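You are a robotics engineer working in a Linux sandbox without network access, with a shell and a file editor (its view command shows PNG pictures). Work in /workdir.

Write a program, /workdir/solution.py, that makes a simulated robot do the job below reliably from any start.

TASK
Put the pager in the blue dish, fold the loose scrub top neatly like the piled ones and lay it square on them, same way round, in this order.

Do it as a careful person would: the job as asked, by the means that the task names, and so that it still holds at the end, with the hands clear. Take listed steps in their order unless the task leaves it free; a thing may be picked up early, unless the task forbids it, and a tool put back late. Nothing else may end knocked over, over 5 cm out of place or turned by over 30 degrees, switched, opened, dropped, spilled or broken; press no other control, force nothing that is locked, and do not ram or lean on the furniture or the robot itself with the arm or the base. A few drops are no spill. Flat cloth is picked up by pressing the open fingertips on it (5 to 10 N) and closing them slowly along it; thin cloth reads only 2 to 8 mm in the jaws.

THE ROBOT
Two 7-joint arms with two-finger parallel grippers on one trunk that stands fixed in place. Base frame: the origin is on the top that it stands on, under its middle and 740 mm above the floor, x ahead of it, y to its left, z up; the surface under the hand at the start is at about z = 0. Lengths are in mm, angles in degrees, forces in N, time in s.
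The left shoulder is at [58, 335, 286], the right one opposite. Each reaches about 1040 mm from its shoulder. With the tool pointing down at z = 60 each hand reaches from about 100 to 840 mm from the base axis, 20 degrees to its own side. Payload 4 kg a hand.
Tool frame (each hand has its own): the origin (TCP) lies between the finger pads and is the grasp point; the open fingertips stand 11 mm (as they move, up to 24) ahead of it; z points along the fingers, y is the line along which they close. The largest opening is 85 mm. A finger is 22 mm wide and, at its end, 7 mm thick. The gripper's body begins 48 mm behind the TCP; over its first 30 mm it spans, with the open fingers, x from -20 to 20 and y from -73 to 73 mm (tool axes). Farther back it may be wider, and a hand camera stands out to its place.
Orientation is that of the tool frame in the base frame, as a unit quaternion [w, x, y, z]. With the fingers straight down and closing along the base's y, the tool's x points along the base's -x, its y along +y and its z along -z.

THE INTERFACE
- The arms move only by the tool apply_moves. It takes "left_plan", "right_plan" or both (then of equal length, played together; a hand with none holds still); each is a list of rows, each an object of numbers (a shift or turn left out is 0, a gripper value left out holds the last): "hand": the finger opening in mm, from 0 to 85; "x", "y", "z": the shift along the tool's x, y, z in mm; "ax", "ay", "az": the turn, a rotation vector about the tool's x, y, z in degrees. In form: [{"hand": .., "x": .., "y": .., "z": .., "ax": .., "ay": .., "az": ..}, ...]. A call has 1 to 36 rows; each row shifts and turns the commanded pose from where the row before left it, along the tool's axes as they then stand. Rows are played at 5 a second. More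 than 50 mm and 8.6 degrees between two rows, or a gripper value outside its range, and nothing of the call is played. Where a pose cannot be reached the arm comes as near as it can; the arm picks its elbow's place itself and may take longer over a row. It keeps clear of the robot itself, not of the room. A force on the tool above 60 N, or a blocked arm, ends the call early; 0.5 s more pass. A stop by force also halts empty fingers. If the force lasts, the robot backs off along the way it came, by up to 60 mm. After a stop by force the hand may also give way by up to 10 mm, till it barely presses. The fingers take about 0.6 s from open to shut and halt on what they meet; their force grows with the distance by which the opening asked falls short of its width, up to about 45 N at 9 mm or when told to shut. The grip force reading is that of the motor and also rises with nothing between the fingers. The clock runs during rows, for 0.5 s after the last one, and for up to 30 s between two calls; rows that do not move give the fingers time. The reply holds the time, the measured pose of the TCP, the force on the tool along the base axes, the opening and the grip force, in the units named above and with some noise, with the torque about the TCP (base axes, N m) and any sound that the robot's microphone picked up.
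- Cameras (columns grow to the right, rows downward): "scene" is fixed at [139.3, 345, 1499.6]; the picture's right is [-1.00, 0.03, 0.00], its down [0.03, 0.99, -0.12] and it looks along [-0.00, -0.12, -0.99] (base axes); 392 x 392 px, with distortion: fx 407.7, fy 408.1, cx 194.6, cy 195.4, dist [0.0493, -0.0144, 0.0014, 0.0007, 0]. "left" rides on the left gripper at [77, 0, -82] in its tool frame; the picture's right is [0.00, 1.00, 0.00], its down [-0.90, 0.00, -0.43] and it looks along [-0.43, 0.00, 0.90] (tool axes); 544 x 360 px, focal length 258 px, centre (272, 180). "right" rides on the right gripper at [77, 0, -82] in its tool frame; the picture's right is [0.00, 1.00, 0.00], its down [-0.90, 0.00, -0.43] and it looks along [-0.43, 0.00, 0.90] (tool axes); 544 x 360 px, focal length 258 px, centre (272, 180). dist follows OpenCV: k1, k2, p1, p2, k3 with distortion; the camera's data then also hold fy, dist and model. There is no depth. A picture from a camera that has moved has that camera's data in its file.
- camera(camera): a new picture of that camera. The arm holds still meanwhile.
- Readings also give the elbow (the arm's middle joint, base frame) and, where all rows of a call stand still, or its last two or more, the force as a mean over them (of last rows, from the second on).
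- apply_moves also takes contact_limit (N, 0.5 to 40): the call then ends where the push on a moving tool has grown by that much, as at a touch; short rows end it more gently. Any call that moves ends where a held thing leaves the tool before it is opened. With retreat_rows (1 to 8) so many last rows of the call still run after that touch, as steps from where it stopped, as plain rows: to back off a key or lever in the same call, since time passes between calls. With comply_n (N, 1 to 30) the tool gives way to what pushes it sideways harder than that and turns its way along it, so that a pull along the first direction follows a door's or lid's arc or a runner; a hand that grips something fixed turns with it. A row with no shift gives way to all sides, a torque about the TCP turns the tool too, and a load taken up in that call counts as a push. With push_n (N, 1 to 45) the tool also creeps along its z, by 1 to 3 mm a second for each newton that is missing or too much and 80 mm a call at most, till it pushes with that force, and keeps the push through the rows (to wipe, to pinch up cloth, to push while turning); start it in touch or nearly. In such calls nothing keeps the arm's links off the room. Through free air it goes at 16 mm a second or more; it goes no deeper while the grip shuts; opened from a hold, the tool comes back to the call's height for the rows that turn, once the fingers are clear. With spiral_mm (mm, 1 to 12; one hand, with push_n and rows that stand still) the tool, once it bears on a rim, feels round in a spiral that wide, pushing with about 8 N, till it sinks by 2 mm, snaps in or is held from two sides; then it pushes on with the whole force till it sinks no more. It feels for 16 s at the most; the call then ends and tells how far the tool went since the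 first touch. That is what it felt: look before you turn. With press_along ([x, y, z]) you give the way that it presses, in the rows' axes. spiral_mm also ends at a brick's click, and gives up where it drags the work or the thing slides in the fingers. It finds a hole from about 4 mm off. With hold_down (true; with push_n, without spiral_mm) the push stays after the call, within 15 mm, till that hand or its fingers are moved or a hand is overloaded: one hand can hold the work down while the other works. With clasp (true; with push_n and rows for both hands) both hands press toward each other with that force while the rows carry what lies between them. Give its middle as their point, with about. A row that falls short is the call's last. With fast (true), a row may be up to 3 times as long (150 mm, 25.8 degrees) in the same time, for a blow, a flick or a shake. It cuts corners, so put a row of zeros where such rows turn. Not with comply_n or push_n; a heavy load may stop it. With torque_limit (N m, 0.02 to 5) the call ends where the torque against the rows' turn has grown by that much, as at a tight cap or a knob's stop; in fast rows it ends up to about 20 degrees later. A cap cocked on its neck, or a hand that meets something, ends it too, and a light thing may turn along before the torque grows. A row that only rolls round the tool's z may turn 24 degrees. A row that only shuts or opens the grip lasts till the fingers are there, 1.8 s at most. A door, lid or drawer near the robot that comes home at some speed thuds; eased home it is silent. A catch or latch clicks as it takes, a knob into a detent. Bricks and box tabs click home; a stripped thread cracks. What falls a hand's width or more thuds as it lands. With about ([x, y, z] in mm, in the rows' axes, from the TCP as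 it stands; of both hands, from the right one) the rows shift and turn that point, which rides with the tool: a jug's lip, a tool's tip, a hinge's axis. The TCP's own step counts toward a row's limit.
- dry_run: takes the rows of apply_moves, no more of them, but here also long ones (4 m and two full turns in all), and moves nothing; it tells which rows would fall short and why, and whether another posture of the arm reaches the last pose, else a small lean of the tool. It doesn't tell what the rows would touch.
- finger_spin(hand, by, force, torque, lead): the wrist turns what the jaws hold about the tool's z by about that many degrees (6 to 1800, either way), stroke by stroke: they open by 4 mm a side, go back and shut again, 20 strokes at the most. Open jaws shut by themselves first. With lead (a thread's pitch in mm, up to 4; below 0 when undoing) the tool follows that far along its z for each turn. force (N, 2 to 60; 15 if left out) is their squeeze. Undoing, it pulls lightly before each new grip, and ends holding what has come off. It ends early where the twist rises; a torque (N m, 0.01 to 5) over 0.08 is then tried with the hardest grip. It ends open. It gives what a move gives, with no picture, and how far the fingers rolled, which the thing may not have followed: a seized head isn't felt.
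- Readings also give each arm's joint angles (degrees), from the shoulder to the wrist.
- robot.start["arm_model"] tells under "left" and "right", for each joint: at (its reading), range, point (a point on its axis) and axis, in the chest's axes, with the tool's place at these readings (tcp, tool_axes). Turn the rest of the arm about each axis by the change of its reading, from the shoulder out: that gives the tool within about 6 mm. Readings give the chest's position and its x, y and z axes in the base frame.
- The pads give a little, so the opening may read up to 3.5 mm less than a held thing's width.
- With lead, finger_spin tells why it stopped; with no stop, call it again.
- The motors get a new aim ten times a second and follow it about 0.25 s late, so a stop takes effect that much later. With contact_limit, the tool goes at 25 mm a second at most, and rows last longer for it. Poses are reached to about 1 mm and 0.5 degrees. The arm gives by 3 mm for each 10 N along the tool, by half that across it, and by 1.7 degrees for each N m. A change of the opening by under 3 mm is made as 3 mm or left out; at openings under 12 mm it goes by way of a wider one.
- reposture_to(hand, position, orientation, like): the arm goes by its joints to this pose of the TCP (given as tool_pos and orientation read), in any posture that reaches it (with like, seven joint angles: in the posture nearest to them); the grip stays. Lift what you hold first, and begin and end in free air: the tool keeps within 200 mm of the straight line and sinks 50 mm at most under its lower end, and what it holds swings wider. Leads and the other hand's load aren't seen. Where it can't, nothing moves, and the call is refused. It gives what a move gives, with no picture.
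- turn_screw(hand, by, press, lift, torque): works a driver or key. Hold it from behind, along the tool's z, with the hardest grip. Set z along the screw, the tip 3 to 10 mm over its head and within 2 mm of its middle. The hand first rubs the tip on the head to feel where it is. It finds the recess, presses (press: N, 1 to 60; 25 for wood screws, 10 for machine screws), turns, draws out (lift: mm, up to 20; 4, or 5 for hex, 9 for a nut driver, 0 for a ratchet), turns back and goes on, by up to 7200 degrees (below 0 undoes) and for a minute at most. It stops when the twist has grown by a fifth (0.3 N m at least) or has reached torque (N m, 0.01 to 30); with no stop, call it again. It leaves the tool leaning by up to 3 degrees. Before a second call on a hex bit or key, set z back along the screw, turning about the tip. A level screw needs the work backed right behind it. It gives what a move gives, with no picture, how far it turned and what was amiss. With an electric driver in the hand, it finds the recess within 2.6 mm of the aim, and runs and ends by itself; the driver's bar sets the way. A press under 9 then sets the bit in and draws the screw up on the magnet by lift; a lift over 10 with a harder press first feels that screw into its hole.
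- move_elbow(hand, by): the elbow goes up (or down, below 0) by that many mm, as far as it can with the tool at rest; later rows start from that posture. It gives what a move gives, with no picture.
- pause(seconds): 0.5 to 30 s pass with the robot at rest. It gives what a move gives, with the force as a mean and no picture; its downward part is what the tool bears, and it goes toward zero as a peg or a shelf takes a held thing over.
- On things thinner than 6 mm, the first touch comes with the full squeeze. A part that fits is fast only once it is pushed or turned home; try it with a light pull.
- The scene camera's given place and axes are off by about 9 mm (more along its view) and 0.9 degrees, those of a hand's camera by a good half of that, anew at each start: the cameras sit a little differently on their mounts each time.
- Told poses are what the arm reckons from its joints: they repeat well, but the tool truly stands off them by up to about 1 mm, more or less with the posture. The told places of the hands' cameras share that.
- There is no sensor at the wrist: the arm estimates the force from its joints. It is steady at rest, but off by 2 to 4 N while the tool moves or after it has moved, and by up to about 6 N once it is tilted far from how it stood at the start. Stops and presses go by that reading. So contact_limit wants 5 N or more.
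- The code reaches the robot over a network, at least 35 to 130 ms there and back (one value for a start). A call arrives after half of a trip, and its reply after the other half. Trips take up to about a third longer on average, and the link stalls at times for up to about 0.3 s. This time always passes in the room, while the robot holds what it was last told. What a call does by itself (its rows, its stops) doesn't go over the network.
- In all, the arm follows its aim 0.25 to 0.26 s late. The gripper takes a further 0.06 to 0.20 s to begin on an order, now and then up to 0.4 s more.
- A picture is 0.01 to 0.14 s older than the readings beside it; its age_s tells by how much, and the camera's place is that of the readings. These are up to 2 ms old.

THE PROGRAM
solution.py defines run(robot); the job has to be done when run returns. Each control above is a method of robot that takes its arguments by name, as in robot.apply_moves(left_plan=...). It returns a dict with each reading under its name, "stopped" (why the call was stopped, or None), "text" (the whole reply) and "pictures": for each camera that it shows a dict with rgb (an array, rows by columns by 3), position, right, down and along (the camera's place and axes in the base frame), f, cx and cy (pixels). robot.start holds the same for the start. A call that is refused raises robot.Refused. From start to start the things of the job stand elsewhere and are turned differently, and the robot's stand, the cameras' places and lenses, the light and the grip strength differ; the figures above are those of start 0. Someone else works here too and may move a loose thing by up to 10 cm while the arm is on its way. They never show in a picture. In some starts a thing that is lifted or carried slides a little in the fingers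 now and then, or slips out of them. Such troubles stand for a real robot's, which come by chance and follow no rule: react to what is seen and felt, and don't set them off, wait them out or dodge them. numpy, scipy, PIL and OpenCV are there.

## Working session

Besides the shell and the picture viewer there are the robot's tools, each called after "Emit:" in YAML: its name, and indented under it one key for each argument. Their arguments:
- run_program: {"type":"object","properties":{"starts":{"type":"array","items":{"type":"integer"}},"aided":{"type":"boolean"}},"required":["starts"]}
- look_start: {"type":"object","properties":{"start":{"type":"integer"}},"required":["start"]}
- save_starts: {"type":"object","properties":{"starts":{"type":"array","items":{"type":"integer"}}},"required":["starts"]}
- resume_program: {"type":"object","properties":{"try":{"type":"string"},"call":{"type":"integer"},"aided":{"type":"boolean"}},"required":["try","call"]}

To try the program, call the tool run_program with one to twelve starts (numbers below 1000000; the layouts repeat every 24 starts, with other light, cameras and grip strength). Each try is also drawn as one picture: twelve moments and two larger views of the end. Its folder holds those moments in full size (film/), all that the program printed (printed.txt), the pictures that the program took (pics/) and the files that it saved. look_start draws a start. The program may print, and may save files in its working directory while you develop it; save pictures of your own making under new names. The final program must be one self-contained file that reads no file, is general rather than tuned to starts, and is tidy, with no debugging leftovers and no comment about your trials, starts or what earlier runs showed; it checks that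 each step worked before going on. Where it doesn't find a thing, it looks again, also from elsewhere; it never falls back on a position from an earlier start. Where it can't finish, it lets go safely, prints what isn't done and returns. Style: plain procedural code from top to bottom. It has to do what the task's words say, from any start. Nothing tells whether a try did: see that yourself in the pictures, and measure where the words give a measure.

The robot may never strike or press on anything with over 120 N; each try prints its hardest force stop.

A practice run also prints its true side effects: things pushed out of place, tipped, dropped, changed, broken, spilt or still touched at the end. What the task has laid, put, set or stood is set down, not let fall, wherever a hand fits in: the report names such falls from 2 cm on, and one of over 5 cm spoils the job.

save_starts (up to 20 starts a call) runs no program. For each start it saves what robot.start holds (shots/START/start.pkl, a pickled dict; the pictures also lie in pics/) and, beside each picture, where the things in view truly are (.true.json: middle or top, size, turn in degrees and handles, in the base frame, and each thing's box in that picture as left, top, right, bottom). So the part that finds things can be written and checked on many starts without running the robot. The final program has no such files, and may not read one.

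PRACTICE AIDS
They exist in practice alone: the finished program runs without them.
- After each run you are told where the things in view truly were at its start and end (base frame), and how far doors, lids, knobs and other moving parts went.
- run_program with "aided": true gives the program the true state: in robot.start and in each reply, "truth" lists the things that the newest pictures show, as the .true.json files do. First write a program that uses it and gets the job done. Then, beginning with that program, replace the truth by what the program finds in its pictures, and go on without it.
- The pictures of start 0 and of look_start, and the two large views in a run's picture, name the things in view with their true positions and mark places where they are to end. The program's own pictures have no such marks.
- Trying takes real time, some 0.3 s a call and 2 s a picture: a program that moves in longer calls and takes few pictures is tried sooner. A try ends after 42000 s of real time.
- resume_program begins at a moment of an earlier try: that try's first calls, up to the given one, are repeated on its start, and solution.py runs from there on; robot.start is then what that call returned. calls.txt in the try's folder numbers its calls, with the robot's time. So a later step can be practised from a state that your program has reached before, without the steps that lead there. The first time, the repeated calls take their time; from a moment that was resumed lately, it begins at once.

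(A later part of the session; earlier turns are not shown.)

View /workdir/dev/t.png

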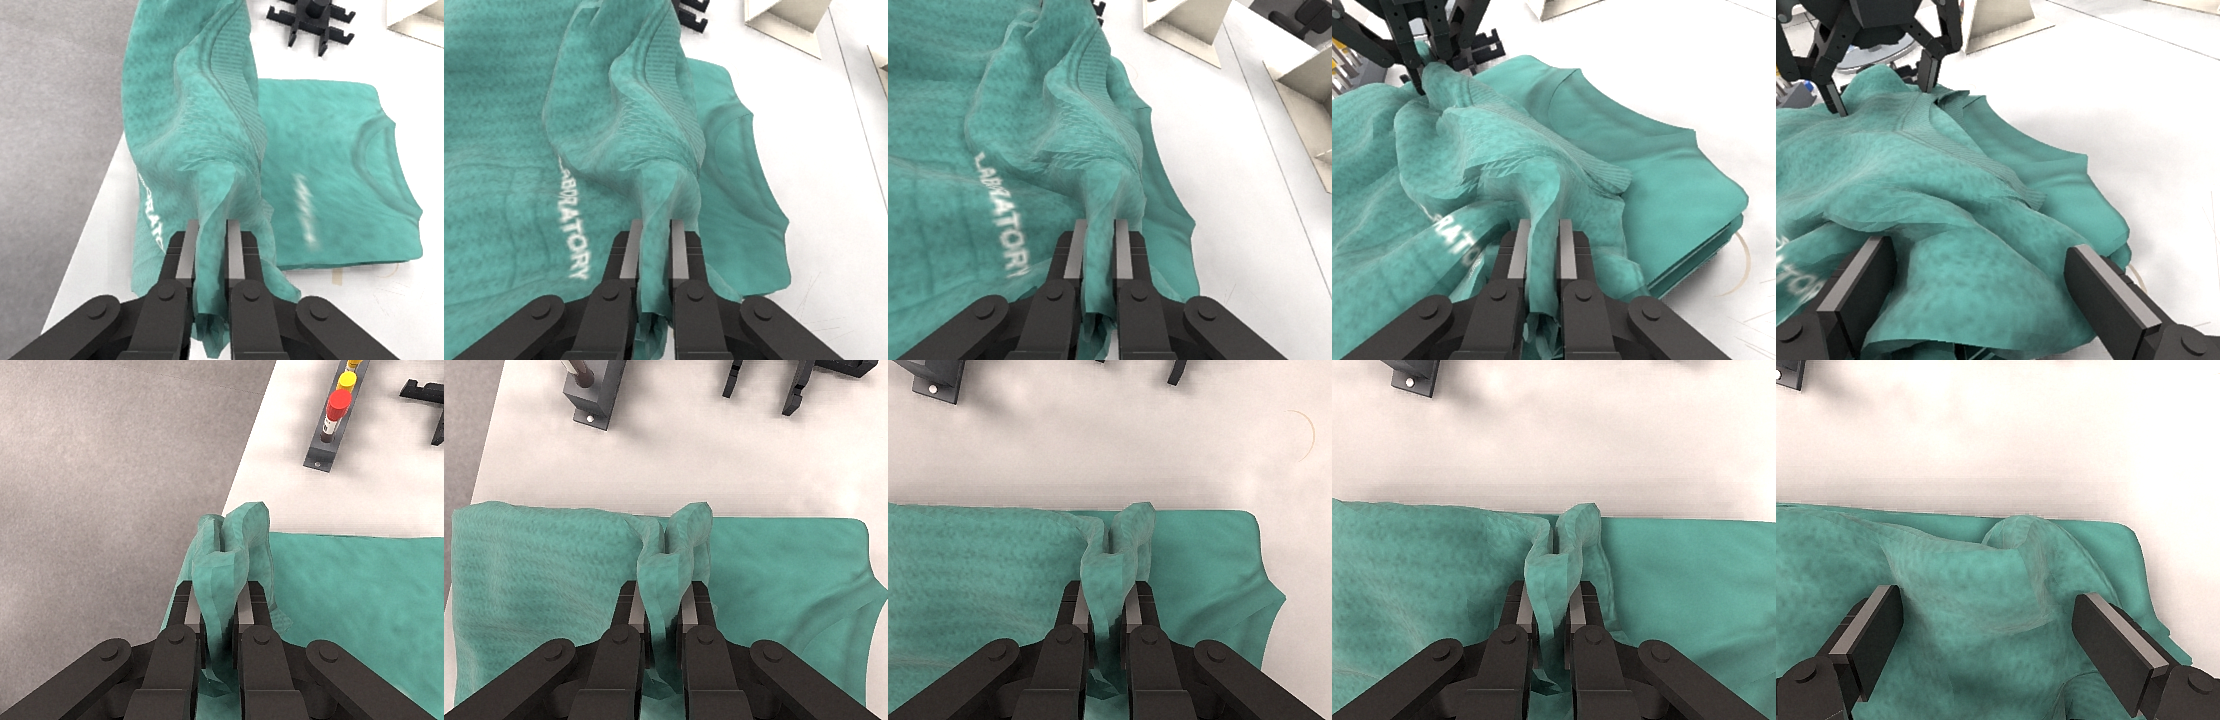

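```bash
cd /workdir; ls; ls dev
```

```text
__pycache__
dev
pics
runs
shots
solution.py
src
start0
__pycache__
a0.png
a1.png
b0.png
b1.png
both.sh
build.sh
bv2.sh
bview.sh
c0.png
c1.png
counter
eh.sh
endstat.py
endview.py
exp.sh
exp_cross1.py
exp_cross2.py
exp_cross3.py
exp_folds1.py
exp_roll.py
exp_route3.py
exp_s2.py
exp_spread1.py
exp_tent1.py
exp_tent2.py
exp_transfer1.py
fin.py
final_v1.py
final_v3.py
fk.py
grid.py
h.png
height.py
hmap.py
hp.sh
lanes.py
lanes2.py
last.sh
lib.py
m0.png
m1.png
mock.py
mont.py
off.py
packview.py
peeks.py
pk.py
pk2.py
planB.py
restate.py
src_A_only_1430
src_v1
src_v2
src_v3
stage.py
strips.py
t.png
t1.png
t2.png
t3.png
t_cal.py
t_find.py
tile.py
u.png
vars.sh
x_211.py
x_307.py
x_hem.py
x_hem2.py
x_ik.py
x_rel1.py
x_rel2.py
x_rel3.py
x_rel4.py
x_rel5.py
x_rel6.py
```

```bash
cd /workdir; cat src/a_head.py src/b_motion.py
```

```text
"""Put the pager in the blue dish, then fold the loose scrub top and lay it on the pile.

The top is spread face up, turned over with one side folded, and folded on the other side.
It is then folded across by whichever end both hands reach, and laid on the pile face up.
Every step starts from a new picture.
Lengths are in mm, angles in degrees. A frame is (origin xy, azimuth of its x axis).
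"""
import cv2
import numpy as np
from scipy.spatial.transform import Rotation

HANDS = ("left", "right")
SHOULDER = {"left": np.array([58.0, 335.0, 286.0]), "right": np.array([58.0, -335.0, 286.0])}
UPPER_ARM, FOREARM, HAND, TIPS = 420.0, 314.0, 309.0, 20.0

TABLE_DEPTH = 715.0
PAGER_SIZE, PAGER_HEIGHT = (72.0, 46.0), 20.0
DISH_SIZE, DISH_HEIGHT = (150.0, 110.0), 25.0
PILE_SIZE = (368.0, 282.0)
PILE_OUTLINE = [(-181, -140), (148, -140), (157, -90), (176, -76), (162, -35), (162, 35),
                (176, 76), (157, 90), (148, 140), (-181, 140), (-181, -140)]

# The top's cut: x runs from the middle of the neck away from the hem, y to the left of that.
NECKLINE = [(0, 0), (3, 35), (10, 60), (20, 76), (2, 91), (-41, 208), (-126, 364)]
COLLAR_TIP, HEM = 20.0, -660.0
LETTERING = (-172.0, -75.0)
SHOULDER_WIDTH, HEM_WIDTH = 280.0, 277.0

state = {}


class Trouble(Exception):
    """A step did not work out."""


class Slip(Trouble):
    """What the fingers held has left them."""


# ---------------------------------------------------------------- geometry

def unit(angle):
    return np.array([np.cos(np.radians(angle)), np.sin(np.radians(angle))])


def azimuth(vector):
    return float(np.degrees(np.arctan2(vector[1], vector[0])))


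def wrap(angle, period=360.0):
    return (angle + period / 2) % period - period / 2


def norm(vector):
    return float(np.linalg.norm(vector))


def xyz(xy, z):
    return np.array([xy[0], xy[1], z], float)


def axes_of(frame):
    return np.array([unit(frame[1]), unit(frame[1] + 90)])


def to_base(frame, points):
    return frame[0] + np.asarray(points, float) @ axes_of(frame)


def to_local(frame, points):
    return (np.asarray(points, float) - frame[0]) @ axes_of(frame).T


def rectangle(size):
    x, y = size[0] / 2, size[1] / 2
    return [(x, -y), (x, y), (-x, y), (-x, -y), (x, -y)]


def clearance(frame, size, points):
    """How far points lie outside a rectangle about a frame's origin; negative inside it."""
    beyond = abs(to_local(frame, points)) - np.array(size) / 2
    return np.linalg.norm(np.maximum(beyond, 0), axis=-1) + np.minimum(beyond.max(-1), 0)


def shoulder_x(y):
    """Where the top's upper edge is, at y from its middle."""
    return float(np.interp(abs(y), [p[1] for p in NECKLINE], [p[0] for p in NECKLINE]))


def neck_outline(right, left):
    """The top's upper edge from y = right to y = left."""
    ys = sorted({right, left} | {s * y for _, y in NECKLINE for s in (-1, 1) if right < s * y < left})
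    return [(shoulder_x(y), y) for y in ys]


# ---------------------------------------------------------------- arms
# An aim is (x, y, z, heading, lean x, lean y): the fingers point down with the camera on the
# side of the heading, and are then leaned about their tips by so many degrees toward x and y.

def reading(hand, name):
    return state["reply"][f"{hand}_{name}"]


def pose_of(hand):
    w, x, y, z = reading(hand, "orientation")
    return np.array(reading(hand, "tool_pos"), float), Rotation.from_quat([x, y, z, w]).as_matrix()


def orientation(heading, lean):
    c, s = unit(heading)
    down = np.array([[c, s, 0], [s, -c, 0], [0, 0, -1]])
    return Rotation.from_rotvec([lean[1], -lean[0], 0], degrees=True).as_matrix() @ down


def tip_swing(axes):
    """How far a lean about the TCP carries the fingertips."""
    return TIPS * (axes[:, 2] + (0, 0, 1))


def pose_at(target):
    axes = orientation(target[3], target[4:])
    return target[:3] - tip_swing(axes), axes


def outward(hand, position):
    return azimuth(position[:2] - SHOULDER[hand][:2])


def aim_now(hand):
    """The hand's present aim, its heading counted the way the wrist is wound."""
    position, axes = pose_of(hand)
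    lean = np.degrees(np.arccos(np.clip(-axes[2, 2], -1, 1))) * unit(azimuth(axes[:, 2]))
    heading = -azimuth(orientation(0, lean).T @ axes[:, 0])
    wound = outward(hand, position) + reading(hand, "joint angles")[6] * (-1 if hand == "left" else 1)
    return np.array([*(position + tip_swing(axes)), wound + wrap(heading - wound), *lean])


def strain(hand, position, leans):
    """For each lean, how far the arm is outside its easy range at this place, or its wrist behind the table."""
    tilt = np.radians(np.linalg.norm(leans, axis=1))
    fingers = np.column_stack([np.radians(leans) * np.sinc(tilt / np.pi)[:, None], -np.cos(tilt)])
    wrist = position - (0, 0, TIPS) - (HAND + TIPS) * fingers - SHOULDER[hand]
    span, radius = np.linalg.norm(wrist, axis=1), np.linalg.norm(wrist[:, :2], axis=1)
    bend = np.arccos(np.clip((FOREARM ** 2 + span ** 2 - UPPER_ARM ** 2) / (2 * FOREARM * span), -1, 1))
    slope = np.arctan2(wrist[:, 2], radius) - bend
    forearm = np.column_stack([np.cos(slope)[:, None] * wrist[:, :2] / radius[:, None], np.sin(slope)])
    kink = np.degrees(np.arccos(np.clip((forearm * fingers).sum(1), -1, 1)))
    excess = [3 * (span - 711), 3 * (275 - span), 10 * (kink - 106), 150 - radius]
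    if "room" in state:
        excess.append(-3 * (to_local(state["room"], (wrist + SHOULDER[hand])[:, :2])[:, 0] + TABLE_DEPTH))
    return (np.maximum(excess, 0) ** 2).sum(0)


def aim(hand, xy, z, heading, lean=(0, 0), level=False):
    """An aim with the asked lean, or the nearest one in easy reach; level keeps the fingertips level."""
    span = np.arange(-76, 77, 2.0)
    changes = span[:, None] * unit(heading) if level else np.stack(np.meshgrid(span, span), -1).reshape(-1, 2)
    position = xyz(xy, z)
    lean = lean + changes[np.argmin(strain(hand, position, lean + changes) + (changes ** 2).sum(1))]
    out = outward(hand, position)
    return np.array([*position, out + wrap(heading - out), *lean])


def shifted(start, xy=(0, 0), z=0):
    return start + [xy[0], xy[1], z, 0, 0, 0]


def play(paths, openings=(), **options):
    """Plays one row for each aim of each hand's path; the first rows set these openings."""
    for first in range(0, max(map(len, paths.values())), 36):
        plans = {}
        for hand, path in paths.items():
            position, axes = pose_of(hand)
            rows = plans[f"{hand}_plan"] = []
            for k, target in enumerate(path[first:first + 36], first):
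                goal, goal_axes = pose_at(target)
                shift = axes.T @ (goal - position)
                turn = Rotation.from_matrix(axes.T @ goal_axes).as_rotvec(degrees=True)
                shift, turn = shift * 49.5 / max(49.5, norm(shift)), turn * 8.5 / max(8.5, norm(turn))
                position, axes = position + axes @ shift, axes @ Rotation.from_rotvec(turn, degrees=True).as_matrix()
                rows.append(dict(zip(("x", "y", "z", "ax", "ay", "az"), np.round([*shift, *turn], 3).tolist())))
                if k < len(openings):
                    rows[-1]["hand"] = float(openings[k])
        state["reply"] = state["robot"].apply_moves(**plans, **options)
        dbg_call(paths, first, options) #DBG
        stopped = state["reply"]["stopped"]
        if stopped and "contact_limit" in options:
            return
        if stopped:
            raise Slip("it slipped out of the fingers") if "left the tool" in stopped else Trouble(stopped)


def move(ways, step=45, opening=None, **options):
    """Moves the hands together through their lists of aims, by at most step mm a row."""
    paths = {hand: [aim_now(hand)] for hand in ways}
    for targets in zip(*ways.values()):
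        changes = [target - paths[hand][-1] for hand, target in zip(ways, targets)]
        count = int(np.ceil(max(max(norm(change[:3]) / step, norm(change[3:]) / 7.5, 1) for change in changes)))
        for hand, change in zip(ways, changes):
            start = paths[hand][-1]
            paths[hand] += [start + change * k / count for k in range(1, count + 1)]
    play({hand: path[1:] for hand, path in paths.items()}, [] if opening is None else [opening], **options)


def untwist(hand, target):
    """Brings the arm to an aim in free air by its joints, with the elbow up."""
    sign, out = (-1 if hand == "left" else 1), outward(hand, target)
    position, axes = pose_at(target)
    x, y, z, w = Rotation.from_matrix(axes).as_quat().tolist()
    like = [sign * out, 30, 0, 80, 0, 70, sign * float(target[3] - out)]
    dbg('   untwist', hand, target.round(), reading(hand, "joint angles")) #DBG
    try:
        state["reply"] = state["robot"].reposture_to(hand=hand, position=position.tolist(), orientation=[w, x, y, z],
                                                     like=like)
    except state["robot"].Refused as refusal:
        dbg('   refused', str(refusal)[:150]) #DBG
        if norm(target - aim_now(hand)) > 40:
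            raise Trouble(f"the {hand} arm cannot get there") from refusal
    dbg('   ->', reading(hand, "joint angles")) #DBG


def travel(targets):
    """Brings the open hands through free air to {hand: aim}, unless they are there."""
    if any(norm(target - aim_now(hand)) > 6 or reading(hand, "width") < 80 for hand, target in targets.items()):
        move({hand: [target] for hand, target in targets.items()}, opening=85)
    for hand, target in targets.items():
        if norm(target - aim_now(hand)) > 40 or abs(reading(hand, "joint angles")[2]) > 60:
            untwist(hand, target)


def set_opening(hands, opening):
    play({hand: [aim_now(hand)] for hand in hands}, [opening])


def rise(hands, by=80):
    move({hand: [shifted(aim_now(hand), z=by)] for hand in hands})


def tip_height(target, opening=0):
    """How high an aim is when the fingertips touch the table."""
    axes = orientation(target[3], target[4:])
    return TIPS - axes[2, 2] * (np.interp(opening, [0, 40, 60, 85], [23, 22, 19, 11]) - TIPS) + 11 * abs(axes[2, 0])


def holds(hand):
    return reading(hand, "width") > 1.0


def pinch(spots, opening=36, height=1.5, inward=None, tilt=0, creep=0, sweep=0):
    """Pinches up cloth at {hand: (xy, heading, lean toward the heading)}.

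    At an edge, inward points onto the cloth: tilt lowers the outer finger, which first sweeps
    the edge inward with the inner one in the air, and the hand creeps inward as it shuts.
    """
    way = np.zeros(2) if inward is None else unit(inward)
    todo = list(spots)
    for attempt in range(3):
        ways = {}
        for hand in todo:
            xy, heading, lean = spots[hand]
            target = aim(hand, xy, 22, heading, tilt * way + lean * unit(heading), level=True)
            down = shifted(target, z=height + tip_height(target) - 22)
            steep = down + [0, 0, 6, 0, *(9 * way)] if sweep else down
            ways[hand] = [shifted(steep, -sweep * way, z) for z in (70, 40, 10, 4, 0)]
            if sweep:
                ways[hand] += [shifted(steep, -share * sweep * way) for share in (0.75, 0.5, 0.25, 0)] + [down]
        move(ways, opening=opening)
        if any(norm(aim_now(hand)[:3] - aims[-1][:3]) > 20 for hand, aims in ways.items()):
            dbg('   approach fell short') #DBG
            move({hand: [shifted(aims[-1], z=30), aims[-1]] for hand, aims in ways.items()})
        shares = np.array([0, *np.linspace(0, 1, max(7, round(opening / 7))), 1])
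        play({hand: [shifted(aim_now(hand), share * creep * way) for share in shares] for hand in todo},
             opening * (1 - shares), push_n=7.5 + attempt)
        dbg_status('pinch') #DBG
        state["pinches"].update({hand: aim_now(hand) for hand in todo})
        todo = [hand for hand in todo if not holds(hand)]
        if not todo:
            return
        rise(todo, 40)
        opening = min(85, opening + 8)
    raise Trouble("the fingers could not pinch up the cloth")


def lean_grip(hand, lean):
    """Leans a hand that has pinched up a ridge along that ridge, its grip loosened so as not to twist it."""
    start = aim_now(hand)
    target = np.array([*start[:4], *(lean * unit(outward(hand, start)))])
    target[2] = tip_height(target) + 7
    set_opening([hand], 30)
    move({hand: [shifted(start, z=4), target]})
    set_opening([hand], 0)
    dbg_status('leaned %d' % lean) #DBG


def carry(ways, step=35):
    """Carries pinched cloth through {hand: [(xy, z, heading), ...]}."""
    move({hand: [aim(hand, *point) for point in way] for hand, way in ways.items()}, step)
    dbg_status('carried') #DBG
    if any(reading(hand, "width") < 0.3 for hand in ways):
        raise Slip("it slipped out of the fingers")


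def release(direction, stroke, opening=36):
    """Opens the hands and strokes the cloth's end flat along a direction, through [(distance, rise, lean), ...]."""
    dips = {hand: opening / 2 * abs(pose_of(hand)[1][2, 1]) for hand in HANDS}
    play({hand: [shifted(aim_now(hand), z=max(0, dip - 4))] for hand, dip in dips.items()}, [opening])
    way, starts = unit(direction), {hand: aim_now(hand) for hand in HANDS}
    move({hand: [aim(hand, now[:2] + d * way, now[2] + z, now[3], now[4:] + lean * way) for d, z, lean in stroke]
          for hand, now in starts.items()}, 15)
    rise(HANDS, 85)


def unpinch(direction, opening, floor):
    """Sets pinched ridges down with their feet toward a direction, and draws them out by the finger on that side."""
    way, paths, shares, dip = unit(direction), {}, np.linspace(0.15, 1, 12), 0.2

    def tilt_error(target):
        closing = orientation(target[3], target[4:])[:, 1]
        return abs(closing[2] * np.sign(closing[:2] @ way) + dip)

    for hand, outboard in zip(HANDS, (unit(direction - 90), unit(direction + 90))):
        start = aim_now(hand)
        turn = np.array([0, 0, 0, 1, 0, 0] if norm(start[4:]) > 40 else [0, 0, 0, 0, *way])
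        ends = [aim(hand, start[:2] + x * way + y * outboard, floor + 35, start[3], start[4:])
                for x, y in ((-27, 0), (opening / 2 + 3, 4))]
        first, last = (min((end + angle * turn for angle in range(-50, 51)), key=tilt_error) for end in ends)
        paths[hand] = [first + share * (last - first) for share in shares]
        for share, target in zip(shares, paths[hand]):
            target[2] = floor + 7 - 3 * share + tip_height(target, share * opening) + share * opening / 2 * dip
    move({hand: path[:1] for hand, path in paths.items()}, 10)
    play(paths, opening * shares)
    dbg_status('drawn'); dbg_peek() #DBG
    rise(HANDS)


def press_and_slide(ways, z, push, opening):
    """Presses the fingertips lightly on the cloth at height z and slides it along {hand: [(xy, heading), ...]}."""
    paths = {}
    for hand, way in ways.items():
        aims = [aim(hand, xy, z + 19, heading, level=True) for xy, heading in way]
        paths[hand] = [shifted(target, z=tip_height(target, opening) - 19) for target in aims]
    move({hand: [shifted(path[0], z=75)] for hand, path in paths.items()}, opening=opening)
    move({hand: [shifted(path[0], z=10), path[0]] for hand, path in paths.items()}, 25)
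    play({hand: path[:1] * 3 + path for hand, path in paths.items()}, push_n=push)
    dbg_status('slid') #DBG
    rise(ways)
```

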